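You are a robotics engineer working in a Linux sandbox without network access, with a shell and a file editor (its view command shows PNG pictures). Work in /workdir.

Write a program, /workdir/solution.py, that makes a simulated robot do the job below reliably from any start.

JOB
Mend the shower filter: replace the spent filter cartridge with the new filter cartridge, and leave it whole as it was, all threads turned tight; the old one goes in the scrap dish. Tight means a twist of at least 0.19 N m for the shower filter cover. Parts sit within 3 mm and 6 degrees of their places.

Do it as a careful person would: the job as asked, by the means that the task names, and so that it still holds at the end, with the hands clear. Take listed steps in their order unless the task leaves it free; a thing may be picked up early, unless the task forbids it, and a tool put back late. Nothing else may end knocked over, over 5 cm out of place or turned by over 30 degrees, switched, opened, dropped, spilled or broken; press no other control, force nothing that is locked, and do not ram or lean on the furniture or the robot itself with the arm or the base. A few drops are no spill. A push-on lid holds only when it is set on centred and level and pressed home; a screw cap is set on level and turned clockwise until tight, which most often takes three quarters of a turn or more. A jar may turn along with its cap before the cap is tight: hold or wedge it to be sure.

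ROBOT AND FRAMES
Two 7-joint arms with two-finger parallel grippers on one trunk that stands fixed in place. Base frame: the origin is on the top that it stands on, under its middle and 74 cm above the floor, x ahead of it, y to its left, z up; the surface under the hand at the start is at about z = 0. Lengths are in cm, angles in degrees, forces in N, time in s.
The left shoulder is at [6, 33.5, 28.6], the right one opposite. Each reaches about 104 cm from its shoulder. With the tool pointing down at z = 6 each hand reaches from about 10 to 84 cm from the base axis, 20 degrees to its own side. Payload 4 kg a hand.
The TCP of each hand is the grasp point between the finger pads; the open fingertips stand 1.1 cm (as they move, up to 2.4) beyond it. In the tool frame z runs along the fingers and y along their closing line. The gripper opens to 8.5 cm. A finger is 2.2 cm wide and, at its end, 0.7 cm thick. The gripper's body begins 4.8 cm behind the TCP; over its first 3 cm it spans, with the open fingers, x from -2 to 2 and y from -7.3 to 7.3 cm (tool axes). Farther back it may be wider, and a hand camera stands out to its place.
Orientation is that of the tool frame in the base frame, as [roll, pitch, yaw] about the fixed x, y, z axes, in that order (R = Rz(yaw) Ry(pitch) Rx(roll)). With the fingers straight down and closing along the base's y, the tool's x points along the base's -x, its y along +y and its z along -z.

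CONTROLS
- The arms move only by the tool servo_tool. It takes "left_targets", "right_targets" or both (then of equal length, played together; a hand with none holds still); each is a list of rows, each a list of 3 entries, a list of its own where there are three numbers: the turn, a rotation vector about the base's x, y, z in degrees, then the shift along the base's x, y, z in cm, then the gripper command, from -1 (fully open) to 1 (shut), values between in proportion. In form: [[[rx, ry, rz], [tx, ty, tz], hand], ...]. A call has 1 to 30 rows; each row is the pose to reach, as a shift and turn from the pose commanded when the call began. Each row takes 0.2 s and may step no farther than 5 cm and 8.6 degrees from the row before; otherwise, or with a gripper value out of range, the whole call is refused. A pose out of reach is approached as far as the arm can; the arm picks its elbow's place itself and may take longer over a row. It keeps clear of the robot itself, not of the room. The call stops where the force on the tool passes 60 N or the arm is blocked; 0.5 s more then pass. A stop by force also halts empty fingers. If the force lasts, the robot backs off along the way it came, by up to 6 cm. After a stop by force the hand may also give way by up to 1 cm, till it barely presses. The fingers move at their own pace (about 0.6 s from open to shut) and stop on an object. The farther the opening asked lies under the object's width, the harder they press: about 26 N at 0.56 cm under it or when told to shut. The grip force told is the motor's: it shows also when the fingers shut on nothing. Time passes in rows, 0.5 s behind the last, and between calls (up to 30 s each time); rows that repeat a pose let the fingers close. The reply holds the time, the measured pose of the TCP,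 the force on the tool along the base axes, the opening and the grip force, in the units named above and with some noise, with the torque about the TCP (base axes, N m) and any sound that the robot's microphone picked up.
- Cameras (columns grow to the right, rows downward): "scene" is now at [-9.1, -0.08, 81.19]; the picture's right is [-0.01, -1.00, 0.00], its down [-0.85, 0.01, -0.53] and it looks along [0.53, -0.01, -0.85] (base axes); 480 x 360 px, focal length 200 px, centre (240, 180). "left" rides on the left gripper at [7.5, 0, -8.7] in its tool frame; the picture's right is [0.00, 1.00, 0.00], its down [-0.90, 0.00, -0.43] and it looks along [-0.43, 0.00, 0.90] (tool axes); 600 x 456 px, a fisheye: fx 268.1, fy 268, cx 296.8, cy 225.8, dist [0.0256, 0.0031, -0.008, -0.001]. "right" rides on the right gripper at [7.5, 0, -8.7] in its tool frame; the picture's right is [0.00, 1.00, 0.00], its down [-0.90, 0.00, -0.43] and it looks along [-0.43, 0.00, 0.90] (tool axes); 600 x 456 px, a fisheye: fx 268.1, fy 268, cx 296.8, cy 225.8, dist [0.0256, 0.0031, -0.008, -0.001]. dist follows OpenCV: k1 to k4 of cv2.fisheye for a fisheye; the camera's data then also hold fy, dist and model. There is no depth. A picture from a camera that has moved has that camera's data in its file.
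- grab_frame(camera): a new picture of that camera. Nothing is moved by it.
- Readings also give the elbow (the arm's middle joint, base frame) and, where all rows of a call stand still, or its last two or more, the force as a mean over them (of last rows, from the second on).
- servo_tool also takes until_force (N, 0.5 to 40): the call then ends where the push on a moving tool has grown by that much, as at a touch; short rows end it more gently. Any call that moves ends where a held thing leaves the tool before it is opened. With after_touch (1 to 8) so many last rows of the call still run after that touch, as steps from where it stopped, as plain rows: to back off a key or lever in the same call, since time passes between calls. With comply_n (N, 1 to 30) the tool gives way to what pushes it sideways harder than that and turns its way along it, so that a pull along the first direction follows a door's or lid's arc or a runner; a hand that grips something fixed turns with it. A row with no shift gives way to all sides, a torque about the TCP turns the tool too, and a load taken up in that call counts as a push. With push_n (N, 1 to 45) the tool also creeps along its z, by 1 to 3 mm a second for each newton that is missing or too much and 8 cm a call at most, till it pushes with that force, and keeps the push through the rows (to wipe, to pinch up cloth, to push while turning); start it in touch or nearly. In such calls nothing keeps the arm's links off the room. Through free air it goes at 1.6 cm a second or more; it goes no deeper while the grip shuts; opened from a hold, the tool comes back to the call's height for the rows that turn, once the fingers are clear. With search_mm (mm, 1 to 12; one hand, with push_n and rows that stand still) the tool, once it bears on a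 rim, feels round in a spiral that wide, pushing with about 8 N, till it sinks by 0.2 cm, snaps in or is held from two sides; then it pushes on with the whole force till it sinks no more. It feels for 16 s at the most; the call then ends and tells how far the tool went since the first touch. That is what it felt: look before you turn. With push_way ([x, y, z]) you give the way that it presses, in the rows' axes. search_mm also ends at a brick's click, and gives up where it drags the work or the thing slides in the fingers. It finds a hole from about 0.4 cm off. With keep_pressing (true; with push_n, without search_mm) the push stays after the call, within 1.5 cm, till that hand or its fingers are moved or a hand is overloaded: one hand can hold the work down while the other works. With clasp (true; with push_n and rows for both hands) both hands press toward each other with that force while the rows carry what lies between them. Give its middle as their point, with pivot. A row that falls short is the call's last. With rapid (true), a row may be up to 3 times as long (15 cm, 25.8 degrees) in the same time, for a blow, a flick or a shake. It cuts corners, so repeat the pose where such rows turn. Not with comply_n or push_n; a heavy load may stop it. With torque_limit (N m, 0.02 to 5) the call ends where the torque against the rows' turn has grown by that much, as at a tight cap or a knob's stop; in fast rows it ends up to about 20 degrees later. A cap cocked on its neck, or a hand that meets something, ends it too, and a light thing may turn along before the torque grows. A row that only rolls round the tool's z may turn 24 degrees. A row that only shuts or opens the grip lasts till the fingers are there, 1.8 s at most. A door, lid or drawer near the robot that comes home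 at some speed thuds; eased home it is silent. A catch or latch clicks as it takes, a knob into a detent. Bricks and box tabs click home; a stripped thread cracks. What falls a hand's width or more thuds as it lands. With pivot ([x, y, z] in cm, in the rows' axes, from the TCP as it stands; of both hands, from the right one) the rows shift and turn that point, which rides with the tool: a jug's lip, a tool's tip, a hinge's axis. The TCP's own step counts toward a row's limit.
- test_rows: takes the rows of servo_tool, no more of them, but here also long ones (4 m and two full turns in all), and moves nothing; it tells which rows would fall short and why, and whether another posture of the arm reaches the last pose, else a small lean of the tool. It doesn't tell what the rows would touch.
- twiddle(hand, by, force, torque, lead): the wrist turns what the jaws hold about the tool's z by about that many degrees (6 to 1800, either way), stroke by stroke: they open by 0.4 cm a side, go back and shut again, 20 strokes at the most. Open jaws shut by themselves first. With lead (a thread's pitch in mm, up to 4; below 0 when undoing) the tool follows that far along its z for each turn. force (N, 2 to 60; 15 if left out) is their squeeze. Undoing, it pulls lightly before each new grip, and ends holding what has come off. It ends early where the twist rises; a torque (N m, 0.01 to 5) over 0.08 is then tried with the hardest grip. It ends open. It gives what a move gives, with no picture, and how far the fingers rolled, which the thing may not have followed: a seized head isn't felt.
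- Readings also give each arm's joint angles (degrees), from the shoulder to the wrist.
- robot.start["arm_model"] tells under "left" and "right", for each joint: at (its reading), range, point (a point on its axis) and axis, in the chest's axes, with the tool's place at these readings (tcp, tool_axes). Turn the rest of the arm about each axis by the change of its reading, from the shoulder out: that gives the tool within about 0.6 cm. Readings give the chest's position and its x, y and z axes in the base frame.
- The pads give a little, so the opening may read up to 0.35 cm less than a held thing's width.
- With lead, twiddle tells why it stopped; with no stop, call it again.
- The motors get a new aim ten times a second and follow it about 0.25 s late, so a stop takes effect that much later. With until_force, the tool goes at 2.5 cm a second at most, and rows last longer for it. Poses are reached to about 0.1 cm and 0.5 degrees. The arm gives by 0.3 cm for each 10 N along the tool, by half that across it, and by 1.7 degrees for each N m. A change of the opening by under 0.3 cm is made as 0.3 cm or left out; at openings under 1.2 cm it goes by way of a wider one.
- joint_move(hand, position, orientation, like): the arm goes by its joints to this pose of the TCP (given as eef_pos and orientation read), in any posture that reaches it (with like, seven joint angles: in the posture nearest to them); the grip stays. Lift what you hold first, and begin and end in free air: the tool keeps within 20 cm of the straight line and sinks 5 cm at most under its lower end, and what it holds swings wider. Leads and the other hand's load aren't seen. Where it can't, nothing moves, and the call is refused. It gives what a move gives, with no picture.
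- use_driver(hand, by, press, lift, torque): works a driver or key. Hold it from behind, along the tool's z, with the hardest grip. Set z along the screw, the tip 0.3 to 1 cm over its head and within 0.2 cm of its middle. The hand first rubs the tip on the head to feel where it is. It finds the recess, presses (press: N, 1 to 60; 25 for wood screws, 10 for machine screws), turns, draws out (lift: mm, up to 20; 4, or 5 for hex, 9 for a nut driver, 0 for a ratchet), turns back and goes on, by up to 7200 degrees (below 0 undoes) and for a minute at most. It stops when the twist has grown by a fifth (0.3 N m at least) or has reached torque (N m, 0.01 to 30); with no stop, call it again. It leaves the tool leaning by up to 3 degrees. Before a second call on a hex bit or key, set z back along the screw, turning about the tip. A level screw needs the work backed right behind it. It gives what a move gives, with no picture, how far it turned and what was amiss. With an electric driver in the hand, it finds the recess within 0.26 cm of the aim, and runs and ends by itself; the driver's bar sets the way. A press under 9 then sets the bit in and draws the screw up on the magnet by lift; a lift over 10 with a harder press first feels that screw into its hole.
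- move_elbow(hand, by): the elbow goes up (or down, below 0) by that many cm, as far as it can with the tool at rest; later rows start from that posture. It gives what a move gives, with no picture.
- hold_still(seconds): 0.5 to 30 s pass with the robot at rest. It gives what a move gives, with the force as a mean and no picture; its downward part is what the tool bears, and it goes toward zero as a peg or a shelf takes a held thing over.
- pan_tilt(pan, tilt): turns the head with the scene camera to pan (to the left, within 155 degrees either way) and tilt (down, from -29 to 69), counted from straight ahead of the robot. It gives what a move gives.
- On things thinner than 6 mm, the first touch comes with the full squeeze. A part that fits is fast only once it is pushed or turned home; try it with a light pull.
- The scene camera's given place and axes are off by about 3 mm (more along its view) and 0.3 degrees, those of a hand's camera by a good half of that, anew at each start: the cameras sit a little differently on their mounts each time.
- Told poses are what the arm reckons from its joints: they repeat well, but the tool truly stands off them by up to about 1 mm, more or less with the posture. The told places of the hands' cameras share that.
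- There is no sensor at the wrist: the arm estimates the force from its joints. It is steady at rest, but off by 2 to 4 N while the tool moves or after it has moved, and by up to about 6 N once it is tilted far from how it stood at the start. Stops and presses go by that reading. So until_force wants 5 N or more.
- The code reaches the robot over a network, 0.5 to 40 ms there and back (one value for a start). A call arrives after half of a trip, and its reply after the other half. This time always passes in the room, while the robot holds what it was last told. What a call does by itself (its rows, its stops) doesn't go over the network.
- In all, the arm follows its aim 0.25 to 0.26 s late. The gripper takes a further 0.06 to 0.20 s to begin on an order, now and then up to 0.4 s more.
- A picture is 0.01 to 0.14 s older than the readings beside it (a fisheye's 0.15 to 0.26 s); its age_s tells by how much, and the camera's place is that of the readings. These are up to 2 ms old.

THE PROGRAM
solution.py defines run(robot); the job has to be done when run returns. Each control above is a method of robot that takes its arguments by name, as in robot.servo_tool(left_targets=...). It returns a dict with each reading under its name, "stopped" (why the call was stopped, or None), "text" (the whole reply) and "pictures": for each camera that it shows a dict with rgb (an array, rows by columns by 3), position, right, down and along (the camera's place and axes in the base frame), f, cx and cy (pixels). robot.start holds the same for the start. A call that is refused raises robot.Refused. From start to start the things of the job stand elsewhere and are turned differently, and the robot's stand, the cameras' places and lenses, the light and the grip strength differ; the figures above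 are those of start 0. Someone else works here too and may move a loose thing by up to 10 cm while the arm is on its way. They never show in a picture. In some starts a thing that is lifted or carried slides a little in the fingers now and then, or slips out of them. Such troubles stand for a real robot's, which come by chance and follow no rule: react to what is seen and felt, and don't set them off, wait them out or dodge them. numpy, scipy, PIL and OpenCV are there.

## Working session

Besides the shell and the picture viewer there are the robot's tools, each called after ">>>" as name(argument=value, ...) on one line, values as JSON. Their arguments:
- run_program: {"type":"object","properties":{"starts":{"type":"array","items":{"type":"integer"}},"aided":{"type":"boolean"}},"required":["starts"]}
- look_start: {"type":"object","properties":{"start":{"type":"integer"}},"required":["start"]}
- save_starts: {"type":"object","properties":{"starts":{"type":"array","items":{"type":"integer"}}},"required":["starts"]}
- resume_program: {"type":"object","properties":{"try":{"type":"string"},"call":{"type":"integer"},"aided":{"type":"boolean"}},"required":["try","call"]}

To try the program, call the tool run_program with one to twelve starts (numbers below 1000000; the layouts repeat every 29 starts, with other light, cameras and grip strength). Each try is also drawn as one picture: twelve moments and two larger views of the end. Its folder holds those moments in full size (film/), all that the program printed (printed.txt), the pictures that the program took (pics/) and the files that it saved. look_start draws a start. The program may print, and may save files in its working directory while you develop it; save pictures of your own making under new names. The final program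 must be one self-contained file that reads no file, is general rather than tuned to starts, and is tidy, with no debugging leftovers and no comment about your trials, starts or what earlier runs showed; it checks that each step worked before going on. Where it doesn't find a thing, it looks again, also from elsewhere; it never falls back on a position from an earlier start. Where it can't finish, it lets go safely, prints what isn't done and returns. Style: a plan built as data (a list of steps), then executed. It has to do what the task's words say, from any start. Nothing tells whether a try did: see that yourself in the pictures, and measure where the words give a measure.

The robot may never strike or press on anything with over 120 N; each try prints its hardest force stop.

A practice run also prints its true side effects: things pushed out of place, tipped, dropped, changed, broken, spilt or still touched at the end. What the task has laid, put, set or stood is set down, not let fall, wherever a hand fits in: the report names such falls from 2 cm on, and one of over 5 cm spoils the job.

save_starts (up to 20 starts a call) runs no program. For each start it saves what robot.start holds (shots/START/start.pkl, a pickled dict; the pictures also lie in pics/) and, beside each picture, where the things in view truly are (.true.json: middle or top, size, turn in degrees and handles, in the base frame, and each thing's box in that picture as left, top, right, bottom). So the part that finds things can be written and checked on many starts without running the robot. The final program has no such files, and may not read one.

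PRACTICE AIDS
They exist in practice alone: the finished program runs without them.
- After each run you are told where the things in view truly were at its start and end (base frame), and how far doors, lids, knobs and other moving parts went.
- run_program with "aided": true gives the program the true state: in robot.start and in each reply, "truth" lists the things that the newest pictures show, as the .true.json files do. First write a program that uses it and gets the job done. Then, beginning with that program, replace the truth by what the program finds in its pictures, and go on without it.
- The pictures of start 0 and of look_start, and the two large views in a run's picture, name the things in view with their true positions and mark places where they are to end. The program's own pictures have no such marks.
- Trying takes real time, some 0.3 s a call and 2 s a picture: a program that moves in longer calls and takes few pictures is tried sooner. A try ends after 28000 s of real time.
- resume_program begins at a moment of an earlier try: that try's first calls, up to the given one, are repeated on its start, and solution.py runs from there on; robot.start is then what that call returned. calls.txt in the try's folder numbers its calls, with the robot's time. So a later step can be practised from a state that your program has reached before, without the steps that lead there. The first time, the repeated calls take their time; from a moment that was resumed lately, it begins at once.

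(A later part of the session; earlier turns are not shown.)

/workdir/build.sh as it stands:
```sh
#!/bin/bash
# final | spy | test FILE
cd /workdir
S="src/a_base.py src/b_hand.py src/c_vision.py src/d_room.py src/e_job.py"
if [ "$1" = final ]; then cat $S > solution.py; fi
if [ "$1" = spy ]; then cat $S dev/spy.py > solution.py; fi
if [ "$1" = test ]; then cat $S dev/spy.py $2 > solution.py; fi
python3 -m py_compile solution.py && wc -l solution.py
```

```bash
cd /workdir; sed -n 400,760p src/e_job.py; cat dev/spy.py dev/t_drop.py
```

```text
        target = self.holding_stance(point, floor, heading)
        self.travel(target + stance(3.0 * UP, 0), rest=1)
        touched = hand.feel_down(target[2] - 2.0, target[2])
        self.check_grip()
        if not touched:
            raise Trouble(f"the {part.name} found no footing")
        self.let_go()
        bench.loose[part] = upright(part, point, floor)
        hand.go(backed(hand.aim, part.height - part.bite + 3.0), rest=2)
        if not self.sight(part, [self.look()], 3.0):
            self.lose(part, point, "did not stay where it was put")

    def free_spot(self):
        """The best place and heading for putting the held part aside."""
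        bench, hand, part = self.bench, self.worker, self.held
        spots = np.array([bench.place(u, v) for u, v in grid(np.arange(-38, 38.1, 1.5), np.arange(-3.6, 3.7, 1.8))])
        wanted = [(bench.post, 11.5, 2), (bench.dish, 11.5, 2), (np.zeros(3), 20, 3), (self.holder.shoulder, 22, 3)]
        wanted += [(pose.centre, 12 if COVER in (part, other) else 8, 1) for other, pose in bench.loose.items()]
        cost = norm(spots - hand.aim[:3]) / 15
        for point, distance, weight in wanted:
            cost += weight * np.maximum(0, distance - norm((spots - point)[:, :2])) ** 1.5
        span = norm((spots - hand.shoulder)[:, :2])
        cost += 3 * np.maximum(0, 28.5 - span) + 3 * np.maximum(0, span - 68)
        if SPENT in bench.stack and part.height > 2:
            side = level(self.hold_stance(self.holder)[0][3] + 180)
            along = np.clip((spots - bench.post) @ side, 0, 2.4 * part.height)
            cost += 3 * np.maximum(0, 12 - norm((spots - bench.post - along[:, None] * side)[:, :2]))
        choices = []
        for index in np.argsort(cost)[:40]:
            headings = self.headings(spots[index])
            stances = np.array([self.holding_stance(spots[index], BOARD_TOP, heading) for heading in headings])
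            needed = [stances]
            if self.resting_tilt():
                needed.append(np.c_[stances[:, :4], lean_to(level(headings), self.PICK_LEANS[0])[:, :2]])
            room = sum(self.cost(each, self.opening_for(part)) for each in needed)
            choices.append((cost[index] + room.min(), index, headings[np.argmin(room)]))
        _, index, heading = min(choices)
        return spots[index], heading

    def put_aside(self, part):
        """Leave a part standing clear of the filter."""
        bench = self.bench
        for _ in range(3):
            if self.held is not part:
                if bench.loose[part].tilt < 20 and norm((bench.loose[part].centre - bench.post)[:2]) > 9:
                    return
                self.grasp(part)
            self.set_down(*self.free_spot())
        if bench.loose[part].tilt > 20:
            raise Trouble(f"the {part.name} does not stand")

    def discard(self, part):
        """Stand a part in the dish, unless it is seen to be there."""
        bench = self.bench
        if self.held is not part:
            view = self.find(part)
            if self.see_dish(view, bench.loose[part].centre) and bench.in_dish(bench.loose[part].centre):
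                return
        if self.held is not part or abs(pitch_of(self.in_hand)) > 20:
            self.pick_up(part)
        if not any(self.see_dish(self.look_at(bench.dish, z, turn), bench.dish)
                   for z, turn in ((10.0, None), (20.0, bench.direction), (24.0, bench.direction + 90))):
            raise Trouble("the dish was not found")
        stances = np.array([self.holding_stance(bench.dish, 4.0, heading) for heading in self.headings(bench.dish)])
        self.set_down(bench.dish, self.best(stances, 6.0)[3])
        if not bench.in_dish(bench.loose[part].centre):
            raise Trouble(f"the {part.name} is not in the dish")

    # ---- the cover's thread

    def straddle(self, part):
        """See that the cover is on the filter, and bring the open fingers down round it."""
        hand, bench = self.worker, self.bench
        hand.opening = 8.5
        self.travel(self.above(bench.post, 15.0))
        if self.eyes.find_post([self.look()], part, bench.post, 0.3, THREAD_RISE)[1] < 0.3:
            self.lose(part, bench.post, "is not on the filter")
        hand.settle(stance(upright(part, bench.post, part.seat).centre + self.grip_height(part) * UP, hand.aim[3]), step=1.5)

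    def stroke(self, angle, lift=0.0):
        """Wind the open hand back, grip the cover and turn it along its thread."""
        hand = self.worker
        hand.reach(stance(hand.aim[:3], hand.radial(hand.aim[:3]) - angle / 2), spin=23, rest=0)
        hand.grip(0.0)
        hand.go(hand.shifted((angle * THREAD_RISE / THREAD_ANGLE + lift) * UP, angle), spin=23, rest=0, pressing=True)
        self.threaded = np.clip(self.threaded - angle, 0, THREAD_ANGLE)

    def unscrew(self, part):
        """Turn the cover off its thread and lift it. One that has only just
        caught on the thread is turned in a little first, or it won't come free."""
        hand, bench = self.worker, self.bench
        if part not in bench.stack:
            return
        self.straddle(part)
        hand.reach(hand.shifted(THREAD_RISE * (1 - self.threaded / THREAD_ANGLE) * UP), rest=0)
        while not 60 < self.threaded < self.STROKE - 30:
            self.stroke(-90.0 if self.threaded <= 60 else self.STROKE)
            hand.grip(7.0)
        self.stroke(self.STROKE, 0.3)
        self.close_on(part, Pose(hand.position - self.grip_height(part) * UP, UP))
        start = np.r_[hand.position, hand.aim[3:]]
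        if not self.eyes.base_shows(self.lift_off(), bench.post, bench.stack[0]):
            self.put_base_back(start)
            raise Trouble("the cover did not come off the base")

    def put_base_back(self, start):
        """Lower the cover, which has taken the base along, until the base is in its nest again."""
        hand = self.worker
        hand.settle(start + stance(2.0 * UP, 0), step=1.5)
        hand.feel_down(start[2] - 1.0, start[2])
        if hand.position[2] > start[2] + 0.2:
            hand.go(hand.aim, rest=2, pressing=True, push_n=8, search_mm=4)
            hand.sync()
        self.let_go()
        self.bench.stack.append(COVER)

    def lift_off(self):
        """Lift the held part clear of the post; gives a view of it."""
        self.bench.stack.remove(self.held)
        foot = self.worker.aim[2] - self.in_hand.centre[2] - self.held.height / 2
        self.carry(self.worker.shifted((POST_TOP + 2.2 - foot) * UP), step=1.5, rest=2)
        view = self.look()
        self.see_held(view)
        return view

    def tighten(self, part):
        """Turn the cover down its thread until it resists, and feel that it is home."""
        hand = self.worker
        self.straddle(part)
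        hand.reach(hand.shifted(THREAD_RISE * UP), rest=0)
        for angle in [self.STROKE] * 4 + [90.0] * 6:
            self.stroke(-angle)
            loaded = hand.read("ft_torque")[2]
            hand.grip(7.0)
            tight = loaded - hand.read("ft_torque")[2] > 0.33
            if tight:
                break
        hand.grip(8.5)
        hand.reach(hand.at(15.0), rest=0)
        hand.grip(0.0)
        top = part.seat + part.height + tip_reach(0.0)
        hand.feel_down(top - 0.6, top)
        home = abs(hand.position[2] - top) < 0.25
        hand.reach(hand.at(16.0), rest=0)
        if not home:
            self.unscrew(part)
        if not (tight and home):
            raise Trouble("the cover did not come tight on its seat")

    # ---- pulling parts off the post

    def hold_stance(self, hand, ignore=()):
        """The stance in which a hand best takes the base by its flange, and how crowded it is."""
        bench = self.bench
        own = np.sign(hand.shoulder[1])
        angles = own * np.arange(45, 136, 5.0)
        stances = np.array([stance(at_height(bench.post + 0.7 * level(angle), 3.9),
                                   hand.unwound(angle + 180, bench.post + 29 * level(angle)),
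                                   lean_to(level(angle), self.HOLD_LEAN)) for angle in angles])
        wrist = backed(stances, hand.WRIST)[:, :3]
        span = norm(wrist - hand.shoulder)
        crowding = sum(bench.crowding(backed(stances, far), 8.0, ignore, PALM_AND_WRIST) for far in (0, 6))
        cost = (np.minimum(crowding, 6) + np.maximum(0, 29 - span) + np.maximum(0, span - 63)
                + np.maximum(0, 26 - norm(wrist[:, :2])) + abs(angles - own * 80) / 40
                + np.maximum(0, abs(stances[:, 3] - hand.radial(wrist)) - 165) / 10)
        return stances[np.argmin(cost)], crowding[np.argmin(cost)]

    def make_room(self, part):
        """Look where the holder has to be, and move any loose part that stands there."""
        bench = self.bench
        if part not in bench.stack:
            return
        if self.held:
            self.set_down(*self.free_spot())
        heading = self.hold_stance(self.holder)[0][3]
        self.refresh(self.look_at(bench.post - 6 * level(heading), 18.0, heading))
        for _ in range(2):
            hold, crowding = self.hold_stance(self.holder)
            if crowding >= self.hold_stance(self.holder, bench.loose)[1] + 3:
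                self.move_nearest(bench.post - 8 * level(hold[3]))

    def hold_base(self, target):
        """Grip the base and bear down on it; gives the hand's height with the base in its nest."""
        hand, near = self.holder, backed(target, 8.0)
        hand.opening = 8.0
        hand.reach(np.r_[near[:2], self.HIGH, near[3:]], rest=0)
        self.raise_elbow(hand)
        hand.reach(near, rest=0)
        hand.settle(target, step=1.5)
        hand.grip(0.0)
        if abs(hand.gap - 2 * FLANGE_RADIUS) > 0.35:
            raise Trouble("the holding hand did not get the base")
        rest_height = hand.position[2]
        hand.go(hand.shifted(-0.9 * UP), step=0.3, pressing=True)
        return rest_height

    def release_base(self):
        hand = self.holder
        hand.go(hand.at(max(hand.aim[2], hand.position[2])), rest=0, pressing=True)
        hand.grip(8.0)
        hand.go(backed(hand.aim, 8.0), rest=0)
        self.stand_by(hand)

    def pull(self, distance, rest_height):
        """Draw the gripped part upward while the holder keeps the base down."""
        steps = int(np.ceil(distance / 0.8))
        for _ in range(steps):
            self.carry(self.worker.shifted(distance / steps * UP), step=0.4, rest=0, pressing=True)
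            lifted = self.holder.position[2] - rest_height
            if lifted > 0.15:
                self.holder.go(self.holder.at(max(self.holder.aim[2] - lifted - 0.2, rest_height - 2.2)), pressing=True)

    def pull_off(self, part):
        hand, bench = self.worker, self.bench
        if part not in bench.stack:
            return
        hold, _ = self.hold_stance(self.holder)
        hand.opening = 2 * part.radius + 1.8
        self.travel(self.above(bench.post, 20.0, hand.unwound(hold[3], bench.post)), rest=0)
        try:
            rest_height = self.hold_base(hold)
            hand.reach(hand.at(13.5), rest=2)
            self.see_post(self.look())
            pose = upright(part, bench.post, part.seat)
            z = pose.centre[2] + self.grip_height(part)
            hand.settle(stance(at_height(bench.post, max(z, self.ABOVE_HOLDER)), hand.aim[3]), step=1.0)
            self.close_on(part, pose)
            if z < self.ABOVE_HOLDER:
                self.pull(2.0, rest_height)
                self.let_go()
                pose.centre[2] = hand.position[2] - self.in_hand.centre[2]
                hand.reach(hand.at(pose.centre[2] + self.grip_height(part)), step=1.0)
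                self.close_on(part, pose)
            self.pull(POST_TOP + 0.8 - (pose.centre[2] - part.height / 2), rest_height)
            self.lift_off()
        finally:
            if self.held in bench.stack:
                self.let_go()
            self.release_base()

    # ---- putting parts on the post

    def aim_at_post(self, part):
        """Bring the held part over the post, having seen both; gives the hand's heading."""
        bench = self.bench
        stances = np.array([self.holding_stance(bench.post, part.seat, heading) for heading in self.headings(bench.post)])
        stances[:, 2] = np.maximum(stances[:, 2], 12.0)
        heading = self.best(stances, 7.0)[3]
        self.travel(self.holding_stance(bench.post - 5 * level(heading), POST_TOP + 2.3, heading))
        view = self.look()
        if not self.sits_well(view):
            raise Trouble(f"the {part.name} slid in the fingers")
        self.see_post(view)
        return heading

    def put_on(self, part):
        """Lower the held part over the post. Where it lands on the tip, it is tried a little to each side."""
        hand, bench = self.worker, self.bench
        if part in bench.stack:
            return
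        heading = self.aim_at_post(part)
        foot = part.seat + THREAD_RISE * (part is COVER)
        seated = self.holding_stance(bench.post, foot, heading)[2]
        allowed = POST_TOP - 0.12 - foot if part.snug else 0.4
        for offset in [np.zeros(3), *(0.18 * level(heading + np.array([0, 180, 90, 270]))), np.zeros(3)]:
            self.carry(self.holding_stance(bench.post + offset, POST_TOP + 1.5, heading), step=2, rest=2)
            if not self.sits_well(self.look()):
                raise Trouble(f"the {part.name} slid in the fingers")
            hand.settle(self.holding_stance(bench.post + offset, POST_TOP + 0.6, heading), step=1.0)
            hand.feel_down(seated - 0.3, seated)
            self.check_grip()
            if hand.position[2] < seated + allowed:
                break
        else:
            if not part.snug:
                self.mark = None
                self.carry(self.holding_stance(bench.post, POST_TOP + 2.0, heading), step=2)
                raise Trouble(f"the {part.name} did not go over the post")
        if part.snug:
            hand.push_down(seated, 35)
        elif part is COVER:
            hand.go(hand.shifted(-0.03 * UP, -20), rest=0, pressing=True)
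        self.let_go()
        bench.stack.append(part)
        hand.reach(hand.at(15.0), rest=0)

    def press_home(self, part):
        """Press a part down with the fingertips on both sides of the post, and feel that it is on its seat."""
        hand, bench = self.worker, self.bench
        hand.opening = 2.0
        home = part.seat + part.height + tip_reach(2.0)
        start = home + POST_TOP - part.seat + 0.6
        self.travel(self.above(bench.post, max(start, 15.0)), rest=0)
        hand.settle(stance(at_height(bench.post, start), hand.aim[3]))
        hand.feel_down(home - 0.5, home)
        reached = hand.push_down(home - 0.5, 20)
        if reached > home + 0.15:
            reached = hand.push_down(home, 48)
        hand.go(hand.at(reached + 1), rest=0)
        hand.reach(hand.at(max(reached + 2, 13.5)), rest=2)
        if abs(reached - home) > 0.25:
            self.lose(part, bench.post, "is not on its seat")
        self.see_post(self.look())


# ---------------------------------------------------------------- the plan

PULL_OFF = (Job.make_room, Job.pull_off)
FIT = (Job.pick_up, Job.put_on)

PLAN = [
    ("find the filter and the dish", COVER, (Job.find_bench, Job.find_filter)),
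    ("find the new cartridge", NEW, (Job.search,)),
    ("unscrew the cover and put it aside", COVER, (Job.unscrew, Job.put_aside)),
    ("pull the seal off and put it aside", SEAL, (*PULL_OFF, Job.put_aside)),
    ("take the screen off and put it aside", SCREEN, (*PULL_OFF, Job.put_aside)),
    ("pull the spent cartridge off and put it in the dish", SPENT, (*PULL_OFF, Job.discard)),
    ("fit the new cartridge", NEW, (*FIT, Job.press_home)),
    ("put the screen back", SCREEN, (*FIT, Job.press_home)),
    ("put the seal back", SEAL, (*FIT, Job.press_home)),
    ("screw the cover on tight", COVER, (*FIT, Job.tighten)),
    ("see that the spent cartridge is in the dish", SPENT, (Job.discard,)),
]
RETREAT = ("take the hands away", None, (Job.withdraw,))
ATTEMPTS = 7


def execute(job, step):
    """Carry a step out, beginning it again after each trouble; False if it could not be done."""
    text, part, actions = step
    for _ in range(ATTEMPTS):
        try:
            job.recover()
            for action in actions:
                action(job, part)
            return True
        except (Trouble, job.robot.Refused) as trouble:
            print(f"{text}: {trouble}")
    return False


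def run(robot):
    job = Job(robot)
    for index, step in enumerate(PLAN):
        if not execute(job, step):
            print("Not done: " + "; ".join(text for text, _, _ in PLAN[index:]))
            break
    else:
        print("The filter has its new cartridge and is tight; the spent one is in the dish.")
    job.missing = None
    execute(job, RETREAT)


# ---- development harness
import pickle, sys, functools
np.set_printoptions(suppress=True, precision=2)
NAMES={COVER:'shower filter cover',SEAL:'filter seal',SCREEN:'steel sediment screen',SPENT:'spent filter cartridge',NEW:'new filter cartridge'}
LOG=[]; T={}; JOB=[]; OUT=open('trace.txt','w')
def say(*a): print(*a,file=OUT,flush=True)
def now(): return JOB[0].worker.readings['time']
def look(s,camera):
    rep=s.robot.grab_frame(camera=camera); j=JOB[0]; h=j.worker
    P=dict(rep['pictures'][camera]); v=View(dict(P),np.zeros(6) if camera=='scene' else s.mount); v.n=len(LOG)
    P['rgb']=cv2.imencode('.png',P['rgb'])[1].tobytes(); f=sys._getframe(1)
    while f.f_code.co_name in('look','look_at','<genexpr>','w'): f=f.f_back
    P.update(side=camera,tag=f.f_code.co_name,step=j.step,truth=rep.get('truth',[]),tcp=h.position,rpy=h.read('orientation'),gap=h.gap,time=now(),held=j.held.name if j.held else None,stack=[p.name for p in j.bench.stack] if j.bench else [],mount=s.mount.copy())
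    LOG.append(P)
    for t in P['truth']:
        o=T.get(t['name'])
        if o and 'centre' in t and norm(np.subtract(t['centre'],o['centre']))>0.45 and t['name'] not in (NAMES.get(j.held),NAMES.get(j.last)): say('   MOVED',t['name'],o['centre'],t['centre'],t['tilt'])
        T[t['name']]=t
    if j.held: j.last=j.held
    return v
Eyes.look=look
def spy(cls,name,text):
    f=getattr(cls,name)
    @functools.wraps(f)
    def w(s,*a,**k):
        r=f(s,*a,**k); t=text(s,r,*a,**k)
        if t: say('   %5.1f #%d %s<%s'%(now(),len(LOG)-1,name,sys._getframe(1).f_code.co_name),t)
        return r
    setattr(cls,name,w)
def tr(n): return T.get(n,{})
def err(p,n): return 'err %s tilt %s'%(p-tr(n)['centre'],tr(n)['tilt']) if n in T else ''
spy(Eyes,'find_board',lambda s,r,v:'%s %s'%(r,err(r[0],'shower filter work board') if r else ''))
spy(Eyes,'find_dish',lambda s,r,v,near,reach:'%s %.2f %s'%(r[0][:2],r[1],err(r[0],'scrap dish')) if r[1]>0.3 else '')
spy(Eyes,'find_post',lambda s,r,v,p,*a:'' if sys._getframe(3).f_code.co_name=='calibrate' or sys._getframe(2).f_code.co_name=='calibrate' else '%s %s %.2f %s'%(p and p.name,r[0][:2],r[1],err(r[0],'shower filter base')))
spy(Eyes,'calibrate',lambda s,r,*a:'%s mount %s %s'%(r,s.mount,err(r,'shower filter base')))
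spy(Eyes,'base_shows',lambda s,r,v,post,c:'%s %.2f %.2f'%(r,s.match([v],COLLAR,post[None])[0],s.match([v],OUTLINES[c],upright(c,post,c.seat).centre[None])[0]))
spy(Eyes,'find_loose',lambda s,r,v,p,*a:r[0] and (r[1]>0.4 or a[2]!=11.5) and '%s n%d %s tilt %.0f dir %.0f s %.2f %s'%(p.name,len(v),r[0].centre,r[0].tilt,bearing(r[0].axis),r[1],err(r[0].centre,NAMES[p])))
spy(Eyes,'find_held',lambda s,r,v,h,p,b,slid:'%s %s %s pitch %.0f s %.2f was %s true %s'%(p.name,'free' if slid else 'x',r[0].centre,pitch_of(r[0]),r[1],b.centre,(h.turn.inv().apply(tr(NAMES[p])['centre']-h.position),tr(NAMES[p])['tilt']) if NAMES[p] in T else ''))
spy(Hand,'feel_down',lambda s,r,low,exp:'%s over %.2f'%(r,s.position[2]-exp))
spy(Hand,'push_down',lambda s,r,low,f:'over %.2f'%(r-low))
def go_text(s,r,*a,**k):
    t=s.readings['text']; extra=[l for l in t.split('\n') if l and not l.startswith(('left','right','chest','head','time','stopped'))]
    if (not r and 'until_force' not in k) or extra: return '%s ok %s p %s F %s J %s %s %s'%(s.side,r,s.position,s.read('ft_force'),s.read('joint angles').round(),(s.readings['stopped'] or '')[:110],extra)
spy(Hand,'go',go_text)
spy(Job,'stroke',lambda s,r,a,*k:'%.0f T %.2f grip %.0f gap %.2f'%(a,s.worker.read('ft_torque')[2],s.worker.read('gripper_force'),s.worker.gap))
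spy(Job,'close_on',lambda s,r,p,pose:'%s gap %.2f force %.0f at %s'%(p.name,s.worker.gap,s.worker.read('gripper_force'),s.worker.aim))
spy(Job,'free_spot',lambda s,r:'%s %.0f'%(r[0][:2],r[1]))
spy(Job,'hold_base',lambda s,r,t:'%s J %s'%(t,s.holder.read('joint angles').round()))
_init=Job.__init__
def init(s,robot): _init(s,robot); JOB.append(s); s.last=None; s.step=''
Job.__init__=init
_execute=execute
def execute(job,step):
    job.step=step[0]; say('==',step[0],now()); return _execute(job,step)
_print=print
def print(*a,**k):
    _print(*a,**k)
    if not k: say('!!',now(),*a)
def dump(): pickle.dump(LOG,open('log.pkl','wb'))
_run=run
def run(robot):
    try: _run(robot)
    finally: dump()
spy(Hand,'straighten',lambda s,r:'%s J %s p %s aim %s'%(s.side,s.read('joint angles').round(),s.position,s.aim))
spy(Job,'stand_by',lambda s,r,h:'%s J %s'%(h.side,h.read('joint angles').round()) if abs(h.read('joint angles')[2])>40 else '')
spy(Job,'travel',lambda s,r,*a,**k:'J %s'%s.worker.read('joint angles').round() if abs(s.worker.read('joint angles')[2])>55 else '')
spy(Job,'plan_grasp',lambda s,r,p,ig:'%s %s cost %.1f'%(p.name,*r) if r[1]>2 else '')
spy(Job,'move_nearest',lambda s,r,*a,**k:'done')


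# ---- recovery practice: let go of parts on the way
RNG=[]; DONE=set()
_carry=Job.carry
def carry(s,corners,**k):
    h=s.worker
    if not RNG: RNG.append(np.random.default_rng(int(abs(100*s.robot.start['left_eef_pos'][0]+7919*s.robot.start['right_eef_pos'][1]))+SEED))
    rng=RNG[0]; who=sys._getframe(1).f_code.co_name; key=(s.step,s.held)
    if s.held and key not in DONE and len(DONE)<MAXDROPS and rng.random()<CHANCE.get(who,0)*WEIGHT[s.held]:
        DONE.add(key)
        path=h.line(corners,1.0,5.0); n=max(1,int(len(path)*rng.uniform(0.15,0.95))); path=path[:n].copy()
        if who=='travel' and norm((path[-1,:3]-s.bench.post)[:2])>5:
            end=path[-1].copy(); end[4:]+=lean_to(level(end[3]+180*rng.integers(2)),rng.uniform(0,TILT))[:2]; end[2]+=0.7
            path=np.vstack([path,end])
        h.go(path,step=2.5,rest=0,pressing=True)
        say('!! DROP',s.held.name,who,h.aim)
        h.grip(min(8.5,2*s.held.radius+1.0)); h.go(h.aim,rest=2,pressing=True)
        s.check_grip()
    return _carry(s,corners,**k)
Job.carry=carry
SEED=0; MAXDROPS=3; TILT=40
CHANCE={'travel':0.25,'lift_off':0.15,'put_on':0.15}
WEIGHT={COVER:1.0,SEAL:0.6,SCREEN:0.6,SPENT:1.2,NEW:1.6}
```

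```bash
cd /workdir; ./build.sh test dev/t_drop.py
```

```text
1611 solution.py
```

>>> run_program(starts=[11,13,14,18,25,27,26], aided=true)

```text
start 11: the program ran to its end; ended at 590 s after 386 calls; force stops 0; side effects: none; picture: runs/036_start11/film.png
truly, at the start (base frame, cm): new filter cartridge middle [34.3, 2.8, 2.9], turned 95.0 degrees; shower filter cover middle [55.8, -13.5, 6.8], turned 135.0 degrees; scrap top [25.7, 15.8, 1.3], turned 135.0 degrees; shower filter work board middle [41.4, -2.5, 0.9], turned 135.0 degrees; shower filter leaflet middle [29.1, -19.1, 13.3], turned 140.0 degrees; scrap dish middle [25.7, 15.8, 2.2], turned 135.0 degrees; shower filter base middle [55.8, -13.5, 4.8], turned 135.0 degrees
truly, at the end (base frame, cm): new filter cartridge middle [56.0, -13.6, 4.7], turned 93.0 degrees; shower filter cover middle [56.0, -13.6, 6.8], turned -170.0 degrees; spent filter cartridge middle [25.8, 15.2, 3.3], turned 174.0 degrees; scrap top [25.8, 15.6, 1.3], turned 135.0 degrees; scrap dish middle [25.8, 15.6, 2.2], turned 135.0 degrees; shower filter work board middle [41.5, -2.6, 0.9], turned 135.0 degrees; shower filter leaflet middle [28.9, -17.8, 13.3], turned 141.0 degrees
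put the seal back: the fingers did not close on the seal
screw the cover on tight: the cover slipped out of the fingers
screw the cover on tight: the cover did not stay where it was put
The filter has its new cartridge and is tight; the spent one is in the dish.

start 13: the program ran to its end; ended at 568 s after 364 calls; force stops 0; side effects: none; picture: runs/036_start13/film.png
truly, at the start (base frame, cm): new filter cartridge middle [33.2, 0.5, 2.9], turned -127.0 degrees; shower filter cover middle [25.4, -9.8, 6.8], turned 45.0 degrees; scrap top [54.7, 20.3, 1.3], turned 45.0 degrees; shower filter leaflet middle [28.9, 25.8, 13.3], turned 48.0 degrees; scrap dish middle [54.7, 20.3, 2.2], turned 45.0 degrees; shower filter work board middle [36.4, 4.6, 0.9], turned 45.0 degrees; shower filter base middle [25.4, -9.8, 4.8], turned 45.0 degrees
truly, at the end (base frame, cm): shower filter cover middle [25.2, -9.8, 6.8], turned -74.0 degrees; spent filter cartridge middle [54.4, 19.8, 3.3], turned 45.0 degrees; scrap top [54.5, 20.3, 1.3], turned 45.0 degrees; scrap dish middle [54.5, 20.3, 2.2], turned 45.0 degrees; shower filter leaflet middle [28.9, 25.8, 13.3], turned 48.0 degrees; shower filter work board middle [36.2, 4.6, 0.9], turned 45.0 degrees
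unscrew the cover and put it aside: the cover slipped out of the fingers
take the screen off and put it aside: the sediment screen slipped out of the fingers
fit the new cartridge: the new cartridge slipped out of the fingers
The filter has its new cartridge and is tight; the spent one is in the dish.

start 14: the program ran to its end; ended at 360 s after 146 calls; force stops 0; side effects: none; picture: runs/036_start14/film.png
truly, at the start (base frame, cm): new filter cartridge middle [39.7, -7.8, 2.9], turned 154.0 degrees; shower filter cover middle [31.0, -9.9, 6.8], turned 0.0 degrees; scrap top [73.0, -9.3, 1.3], turned 0.0 degrees; shower filter leaflet middle [60.8, 12.7, 13.3], turned 3.0 degrees; shower filter work board middle [49.0, -7.5, 0.9], turned 0.0 degrees; scrap dish middle [73.0, -9.3, 2.2], turned 0.0 degrees; shower filter base middle [31.0, -9.9, 4.8], turned 0.0 degrees
truly, at the end (base frame, cm): new filter cartridge middle [39.7, -7.9, 2.9], turned 154.0 degrees; steel sediment screen middle [31.0, -10.0, 7.2], turned 1.0 degrees; filter seal middle [31.0, -10.0, 8.1], turned 1.0 degrees; shower filter cover middle [52.9, -7.5, 5.0], turned 40.0 degrees; spent filter cartridge middle [31.0, -10.0, 4.7], turned 1.0 degrees; scrap top [73.0, -9.3, 1.3], turned 0.0 degrees; shower filter base middle [31.0, -10.0, 4.8], turned 1.0 degrees; shower filter work board middle [49.0, -7.6, 0.9], turned 0.0 degrees; shower filter leaflet middle [60.8, 12.7, 13.3], turned 3.0 degrees
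unscrew the cover and put it aside: the cover slipped out of the fingers
pull the seal off and put it aside: the left hand did not get where it was sent
pull the seal off and put it aside: the left hand did not get where it was sent
pull the seal off and put it aside: the left hand did not get where it was sent
pull the seal off and put it aside: the left hand did not get where it was sent
pull the seal off and put it aside: the left hand did not get where it was sent
pull the seal off and put it aside: the left hand did not get where it was sent
pull the seal off and put it aside: the left hand did not get where it was sent
Not done: pull the seal off and put it aside; take the screen off and put it aside; pull the spent cartridge off and put it in the dish; fit the new cartridge; put the screen back; put the seal back; screw the cover on tight; see that the spent cartridge is in the dish

start 18: the program ran to its end; ended at 1435 s after 700 calls; force stops 0; side effects: sf cover on the floor; picture: runs/036_start18/film.png
truly, at the start (base frame, cm): new filter cartridge middle [46.9, -9.8, 2.9], turned 146.0 degrees; shower filter cover middle [55.8, -13.5, 6.8], turned 135.0 degrees; scrap top [25.7, 15.8, 1.3], turned 135.0 degrees; shower filter leaflet middle [27.0, -18.9, 13.3], turned 144.0 degrees; shower filter base middle [55.8, -13.5, 4.8], turned 135.0 degrees; scrap dish middle [25.7, 15.8, 2.2], turned 135.0 degrees; shower filter work board middle [41.4, -2.5, 0.9], turned 135.0 degrees
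truly, at the end (base frame, cm): new filter cartridge middle [55.7, -13.6, 4.7], turned -14.0 degrees; shower filter cover middle [61.6, 57.7, -71.1], turned -157.0 degrees; spent filter cartridge middle [26.1, 15.8, 3.3], turned 180.0 degrees; scrap top [25.6, 15.7, 1.3], turned 135.0 degrees; shower filter base middle [55.6, -13.6, 4.8], turned 135.0 degrees; shower filter leaflet middle [27.0, -18.9, 13.3], turned 144.0 degrees; shower filter work board middle [41.3, -2.5, 0.9], turned 135.0 degrees
pull the seal off and put it aside: the seal slipped out of the fingers
fit the new cartridge: the new cartridge slipped out of the fingers
put the seal back: the right hand did not get where it was sent
screw the cover on tight: the cover slipped out of the fingers
screw the cover on tight: the cover was not found
screw the cover on tight: the cover was not found
screw the cover on tight: the cover was not found
screw the cover on tight: the cover is not as it was seen before
screw the cover on tight: the cover was not found
screw the cover on tight: the cover was not found
Not done: screw the cover on tight; see that the spent cartridge is in the dish

start 25: the program ran to its end; ended at 439 s after 280 calls; force stops 0; side effects: none; picture: runs/036_start25/film.png
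truly, at the start (base frame, cm): new filter cartridge middle [42.7, -11.0, 2.9], turned 2.0 degrees; shower filter cover middle [26.0, -14.9, 6.8], turned 0.0 degrees; scrap top [68.0, -14.3, 1.3], turned 0.0 degrees; shower filter leaflet middle [45.6, 10.3, 13.3], turned -10.0 degrees; shower filter work board middle [44.0, -12.5, 0.9], turned 0.0 degrees; shower filter base middle [26.0, -14.9, 4.8], turned 0.0 degrees; scrap dish middle [68.0, -14.3, 2.2], turned 0.0 degrees
truly, at the end (base frame, cm): new filter cartridge middle [42.8, -10.9, 2.9], turned 2.0 degrees; steel sediment screen middle [15.1, -12.5, 1.4], turned -71.0 degrees; filter seal middle [37.5, -15.9, 1.4], turned -123.0 degrees; shower filter cover middle [55.6, -12.1, 5.0], turned -101.0 degrees; spent filter cartridge middle [17.9, -9.1, 2.9], turned -115.0 degrees; scrap top [68.1, -14.2, 1.3], turned 0.0 degrees; shower filter base middle [26.1, -14.7, 4.8], turned 0.0 degrees; shower filter work board middle [44.1, -12.4, 0.9], turned 0.0 degrees; shower filter leaflet middle [45.2, 12.7, 13.3], turned -5.0 degrees
unscrew the cover and put it aside: the cover slipped out of the fingers
pull the seal off and put it aside: the seal slipped out of the fingers
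pull the spent cartridge off and put it in the dish: the spent cartridge slipped out of the fingers
pull the spent cartridge off and put it in the dish: the fingers met something at the spent cartridge
pull the spent cartridge off and put it in the dish: the working hand did not get where it was sent
pull the spent cartridge off and put it in the dish: the working hand did not get where it was sent
pull the spent cartridge off and put it in the dish: the working hand did not get where it was sent
pull the spent cartridge off and put it in the dish: the working hand did not get where it was sent
pull the spent cartridge off and put it in the dish: the spent cartridge was not found
Not done: pull the spent cartridge off and put it in the dish; fit the new cartridge; put the screen back; put the seal back; screw the cover on tight; see that the spent cartridge is in the dish
take the hands away: the working hand did not get where it was sent
take the hands away: the working hand did not get where it was sent
take the hands away: the working hand did not get where it was sent
take the hands away: the working hand did not get where it was sent
take the hands away: the working hand did not get where it was sent
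take the hands away: the working hand did not get where it was sent
take the hands away: the working hand did not get where it was sent

start 27: the program ran to its end; ended at 582 s after 383 calls; force stops 0; side effects: none; picture: runs/036_start27/film.png
truly, at the start (base frame, cm): new filter cartridge middle [21.9, -3.4, 2.9], turned -151.0 degrees; shower filter cover middle [25.1, 24.0, 6.8], turned -90.0 degrees; scrap top [25.7, -18.0, 1.3], turned -90.0 degrees; shower filter leaflet middle [52.8, 0.4, 13.3], turned -101.0 degrees; shower filter work board middle [27.5, 6.0, 0.9], turned -90.0 degrees; scrap dish middle [25.7, -18.0, 2.2], turned -90.0 degrees; shower filter base middle [25.1, 24.0, 4.8], turned -90.0 degrees
truly, at the end (base frame, cm): new filter cartridge middle [25.0, 24.0, 4.7], turned -121.0 degrees; shower filter cover middle [25.0, 24.0, 6.8], turned -66.0 degrees; spent filter cartridge middle [25.2, -18.2, 3.3], turned -62.0 degrees; scrap top [25.6, -18.0, 1.3], turned -90.0 degrees; scrap dish middle [25.6, -18.0, 2.2], turned -90.0 degrees; shower filter leaflet middle [52.8, 0.4, 13.3], turned -101.0 degrees
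fit the new cartridge: the new cartridge slipped out of the fingers
The filter has its new cartridge and is tight; the spent one is in the dish.

start 26: the program ran to its end; ended at 631 s after 414 calls; force stops 0; side effects: none; picture: runs/036_start26/film.png
truly, at the start (base frame, cm): new filter cartridge middle [48.6, 1.7, 2.9], turned -55.0 degrees; shower filter cover middle [32.5, -9.8, 6.8], turned 45.0 degrees; scrap top [61.7, 20.3, 1.3], turned 45.0 degrees; shower filter leaflet middle [27.0, 23.6, 13.3], turned 56.0 degrees; shower filter base middle [32.5, -9.8, 4.8], turned 45.0 degrees; shower filter work board middle [43.5, 4.6, 0.9], turned 45.0 degrees; scrap dish middle [61.7, 20.3, 2.2], turned 45.0 degrees
truly, at the end (base frame, cm): shower filter cover middle [32.3, -9.6, 6.8], turned 67.0 degrees; spent filter cartridge middle [61.7, 19.8, 3.3], turned 50.0 degrees; scrap top [61.7, 20.4, 1.3], turned 45.0 degrees; scrap dish middle [61.7, 20.4, 2.2], turned 45.0 degrees; shower filter work board middle [43.3, 4.8, 0.9], turned 45.0 degrees; shower filter leaflet middle [27.1, 23.6, 13.3], turned 55.0 degrees
unscrew the cover and put it aside: the cover slipped out of the fingers
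take the screen off and put it aside: the sediment screen slipped out of the fingers
fit the new cartridge: the new cartridge slipped out of the fingers
The filter has its new cartridge and is tight; the spent one is in the dish.
```

```bash
cd /workdir; grep -v find_dish runs/036_start14/trace.txt | cut -c1-260 | head -70
```

```text
== find the filter and the dish 0.0
    14.4 #-1 straighten<stand_by right J [-63.   5. -19.  88.   2.  87. 129.] p [ 29.94 -58.01  37.95] aim [ 29.94 -58.01  37.95  85.1   -0.18   0.22]
    14.4 #0 find_board<find_bench (array([49.33, -7.24,  0.  ]), np.float64(0.19595686764310816), array([72.87, -8.98,  0.  ])) 
    21.0 #0 straighten<find_filter right J [-58.   5. -12.  88.   1.  87.  -2.] p [ 29.95 -58.02  37.94] aim [ 29.95 -58.02  37.94 -46.9   -0.36  -0.2 ]
    25.9 #1 find_post<find_filter cover [31.05 -9.86] 0.80 err [ 0.05  0.04 -4.8 ] tilt 0
    27.6 #2 find_post<find_filter cover [30.96 -9.88] 0.78 err [-0.04  0.02 -4.8 ] tilt 0
    29.1 #3 find_post<find_filter cover [31.06 -9.9 ] 0.74 err [ 0.06 -0.   -4.8 ] tilt 0
    31.7 #4 find_post<find_filter cover [ 30.91 -10.04] 0.63 err [-0.09 -0.14 -4.8 ] tilt 0
    35.7 #5 find_post<find_filter cover [ 31.15 -10.08] 0.60 err [ 0.15 -0.18 -4.8 ] tilt 0
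    35.7 #5 calibrate<find_filter [31.03 -9.99  0.  ] mount [ 0.09  0.07 -0.08  0.05  0.03 -0.09] err [ 0.03 -0.09 -4.8 ] tilt 0
== find the new cartridge 35.7
    42.9 #5 straighten<recover right J [  62.    3.   20.   83.   -1.   94. -118.] p [ 30.83 -10.    42.  ] aim [ 30.83 -10.    42.   -77.1   -0.31   0.03]
    45.2 #6 find_loose<search new cartridge n1 [39.64 -7.84  2.9 ] tilt 0 dir 0 s 0.84 err [-0.06 -0.04  0.  ] tilt 0
    47.9 #7 find_loose<search new cartridge n2 [39.66 -7.88  2.9 ] tilt 0 dir 0 s 0.80 err [-0.04 -0.08  0.  ] tilt 0
== unscrew the cover and put it aside 47.9
    49.8 #8 find_post<straddle cover [31.04 -9.99] 0.58 err [ 0.04 -0.09 -4.8 ] tilt 0
    59.1 #8 stroke<unscrew 285 T -0.04 grip 35 gap 5.71
    69.6 #8 stroke<unscrew 285 T 0.07 grip 36 gap 5.80
    80.3 #8 stroke<unscrew 285 T -0.10 grip 36 gap 5.77
    91.5 #8 stroke<unscrew 285 T 0.04 grip 36 gap 5.68
    92.2 #8 close_on<unscrew cover gap 5.68 force 36 at [ 31.03  -9.99   8.27 185.47   0.     0.  ]
    94.1 #9 find_held<see_held cover free [-0.03 -0.    0.55] pitch 0 s 0.55 was [-0.04 -0.    0.53] true (array([ 0.04, -0.06,  0.51]), 0)
    94.1 #9 base_shows<unscrew True 0.45 0.34
    94.1 #9 free_spot<put_aside [51.51 -5.72] 165
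!! DROP cover travel [ 47.09  -6.63   9.99 169.55   6.33  34.3 ]
!! 100.7 unscrew the cover and put it aside: the cover slipped out of the fingers
   105.6 #10 find_loose<search cover n1 [50.67 -7.03  3.8 ] tilt 90 dir -10 s 0.62 err [ 0.07 -0.13  0.  ] tilt 90
   111.0 #11 find_loose<search cover n2 [50.72 -7.02  3.8 ] tilt 90 dir -10 s 0.61 err [ 0.12 -0.12  0.  ] tilt 90
   113.2 #12 find_loose<refresh new cartridge n1 [39.72 -7.95  2.9 ] tilt 0 dir 0 s 0.83 err [ 0.02 -0.05  0.  ] tilt 0
   113.2 #12 find_loose<refresh cover n1 [50.72 -7.06  3.8 ] tilt 90 dir -10 s 0.62 err [ 0.12 -0.16  0.  ] tilt 90
   113.2 #12 find_loose<sight cover n1 [50.73 -7.03  3.8 ] tilt 90 dir -10 s 0.62 err [ 0.13 -0.13  0.  ] tilt 90
   119.4 #13 find_loose<sight cover n2 [50.71 -7.06  3.8 ] tilt 90 dir -10 s 0.53 err [ 0.11 -0.16  0.  ] tilt 90
   127.6 #13 close_on<grasp cover gap 5.71 force 36 at [51.12 -7.13  4.53 -9.95  5.19 29.55]
   127.6 #14 find_held<see_held cover free [-0.   -0.    0.97] pitch 60 s 0.39 was [-0.01 -0.    0.84] true (array([-0.11, -0.06,  0.9 ]), 90)
   129.1 #15 find_held<see_held cover free [-0.01 -0.    1.  ] pitch 60 s 0.34 was [-0.   -0.    0.97] true (array([-0.12,  0.02,  0.97]), 90)
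   129.1 #15 free_spot<put_aside [53.02 -7.51] -15
   132.9 #15 travel<set_down J [  99.   74.   65.  120.   37.   -2. -123.]
   135.5 #15 feel_down<set_down True over 0.07
   142.3 #16 find_loose<sight cover n1 [53.05 -7.59  5.  ] tilt 0 dir 0 s 0.61 err [ 0.15 -0.09  0.  ] tilt 0
== pull the seal off and put it aside 142.3
   145.9 #17 find_loose<refresh new cartridge n1 [39.61 -8.02  2.9 ] tilt 0 dir 0 s 0.80 err [-0.09 -0.12  0.  ] tilt 0
   156.8 #17 go<reach left ok False p [29.77 -2.13 27.1 ] F [-1.4 -2.3 -1.8] J [ -28.   25.  -63.  145. -125.   33.  175.]  []
   168.7 #17 straighten<stand_by left J [-65.   6. -20.  88.   2.  88. 134.] p [29.81 57.97 37.98] aim [ 29.81  57.97  37.98 -89.4   -0.4    0.4 ]
!! 168.7 pull the seal off and put it aside: the left hand did not get where it was sent
   172.0 #18 find_loose<refresh new cartridge n1 [39.65 -8.03  2.9 ] tilt 0 dir 0 s 0.79 err [-0.05 -0.13  0.  ] tilt 0
   182.2 #18 go<reach left ok False p [29.78 -2.19 27.12] F [-3.1 -1.4 -0.3] J [ -27.   25.  -63.  145. -126.   34.  176.]  []
   193.9 #18 straighten<stand_by left J [-68.   5. -23.  88.   2.  87. 134.] p [29.93 57.99 37.98] aim [ 29.93  57.99  37.98 -89.3    0.1   -0.3 ]
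!! 193.9 pull the seal off and put it aside: the left hand did not get where it was sent
   197.2 #19 find_loose<refresh new cartridge n1 [39.73 -8.01  2.9 ] tilt 0 dir 0 s 0.79 err [ 0.03 -0.11  0.  ] tilt 0
   207.6 #19 go<reach left ok False p [29.83 -2.16 26.95] F [-3.6 -2.  -1.6] J [ -27.   26.  -62.  145. -126.   34.  177.]  []
   213.4 #19 go<reach left ok False p [29.35 34.97 37.12] F [-1.5 -1.6 -0.1] J [ -54.   77. -162.  106. -140. -117.  176.]  []
!! 213.4 pull the seal off and put it aside: the left hand did not get where it was sent
   216.7 #20 find_loose<refresh new cartridge n1 [39.71 -8.01  2.9 ] tilt 0 dir 0 s 0.79 err [ 0.01 -0.11  0.  ] tilt 0
   226.6 #20 go<reach left ok False p [29.65 -2.25 27.31] F [-1.4 -0.8 -0.8] J [ -30.   64. -103.  145.  -49.  -34.  101.]  []
   238.4 #20 go<reach left ok False p [29.44 44.25 37.4 ] F [-0.7 -1.4  0.8] J [-177.    1. -131.   98.  167.  -93. -175.]  []
!! 238.4 pull the seal off and put it aside: the left hand did not get where it was sent
   241.7 #21 find_loose<refresh new cartridge n1 [39.68 -8.03  2.9 ] tilt 0 dir 0 s 0.78 err [-0.02 -0.13  0.  ] tilt 0
   253.4 #21 go<reach left ok False p [29.69 -2.18 27.64] F [-2.3 -2.5 -1.8] J [-106.  -26. -105.  145.   82.  -85.  -33.]  []
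   281.1 #21 straighten<stand_by left J [ 70. -34.  74.  90.  33.  99. -73.] p [29.95 58.02 38.01] aim [29.95 58.02 38.01 78.9   0.02  0.1 ]
   281.1 #21 stand_by<release_base left J [ 70. -34.  74.  90.  33.  99. -73.]
!! 281.1 pull the seal off and put it aside: the left hand did not get where it was sent
   284.4 #22 find_loose<refresh new cartridge n1 [39.65 -8.05  2.9 ] tilt 0 dir 0 s 0.80 err [-0.05 -0.15  0.  ] tilt 0
   302.6 #22 go<reach left ok False p [29.65 -2.14 27.46] F [-0.8 -1.6 -1.2] J [-27.  24. -62. 145.  56. -35.  -6.]  []
   328.3 #22 straighten<stand_by left J [ 68. -30.  78.  90.  29.  96. -72.] p [29.97 58.08 38.04] aim [29.97 58.08 38.04 83.8  -0.42 -0.16]
   328.3 #22 stand_by<release_base left J [ 68. -30.  78.  90.  29.  96. -72.]
!! 328.3 pull the seal off and put it aside: the left hand did not get where it was sent
   331.6 #23 find_loose<refresh new cartridge n1 [39.65 -8.02  2.9 ] tilt 0 dir 0 s 0.79 err [-0.05 -0.12  0.  ] tilt 0
   349.7 #23 go<reach left ok False p [29.74 -2.14 27.42] F [-0.7 -2.6 -1.6] J [-30.  26. -66. 145.  54. -32.  -4.]  []
   358.6 #23 go<reach left ok False p [29.52 44.21 37.41] F [ 0.1 -1.8  0.3] J [-170.    1. -125.   97.  167.  -93. -175.]  []
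!! 358.6 pull the seal off and put it aside: the left hand did not get where it was sent
```

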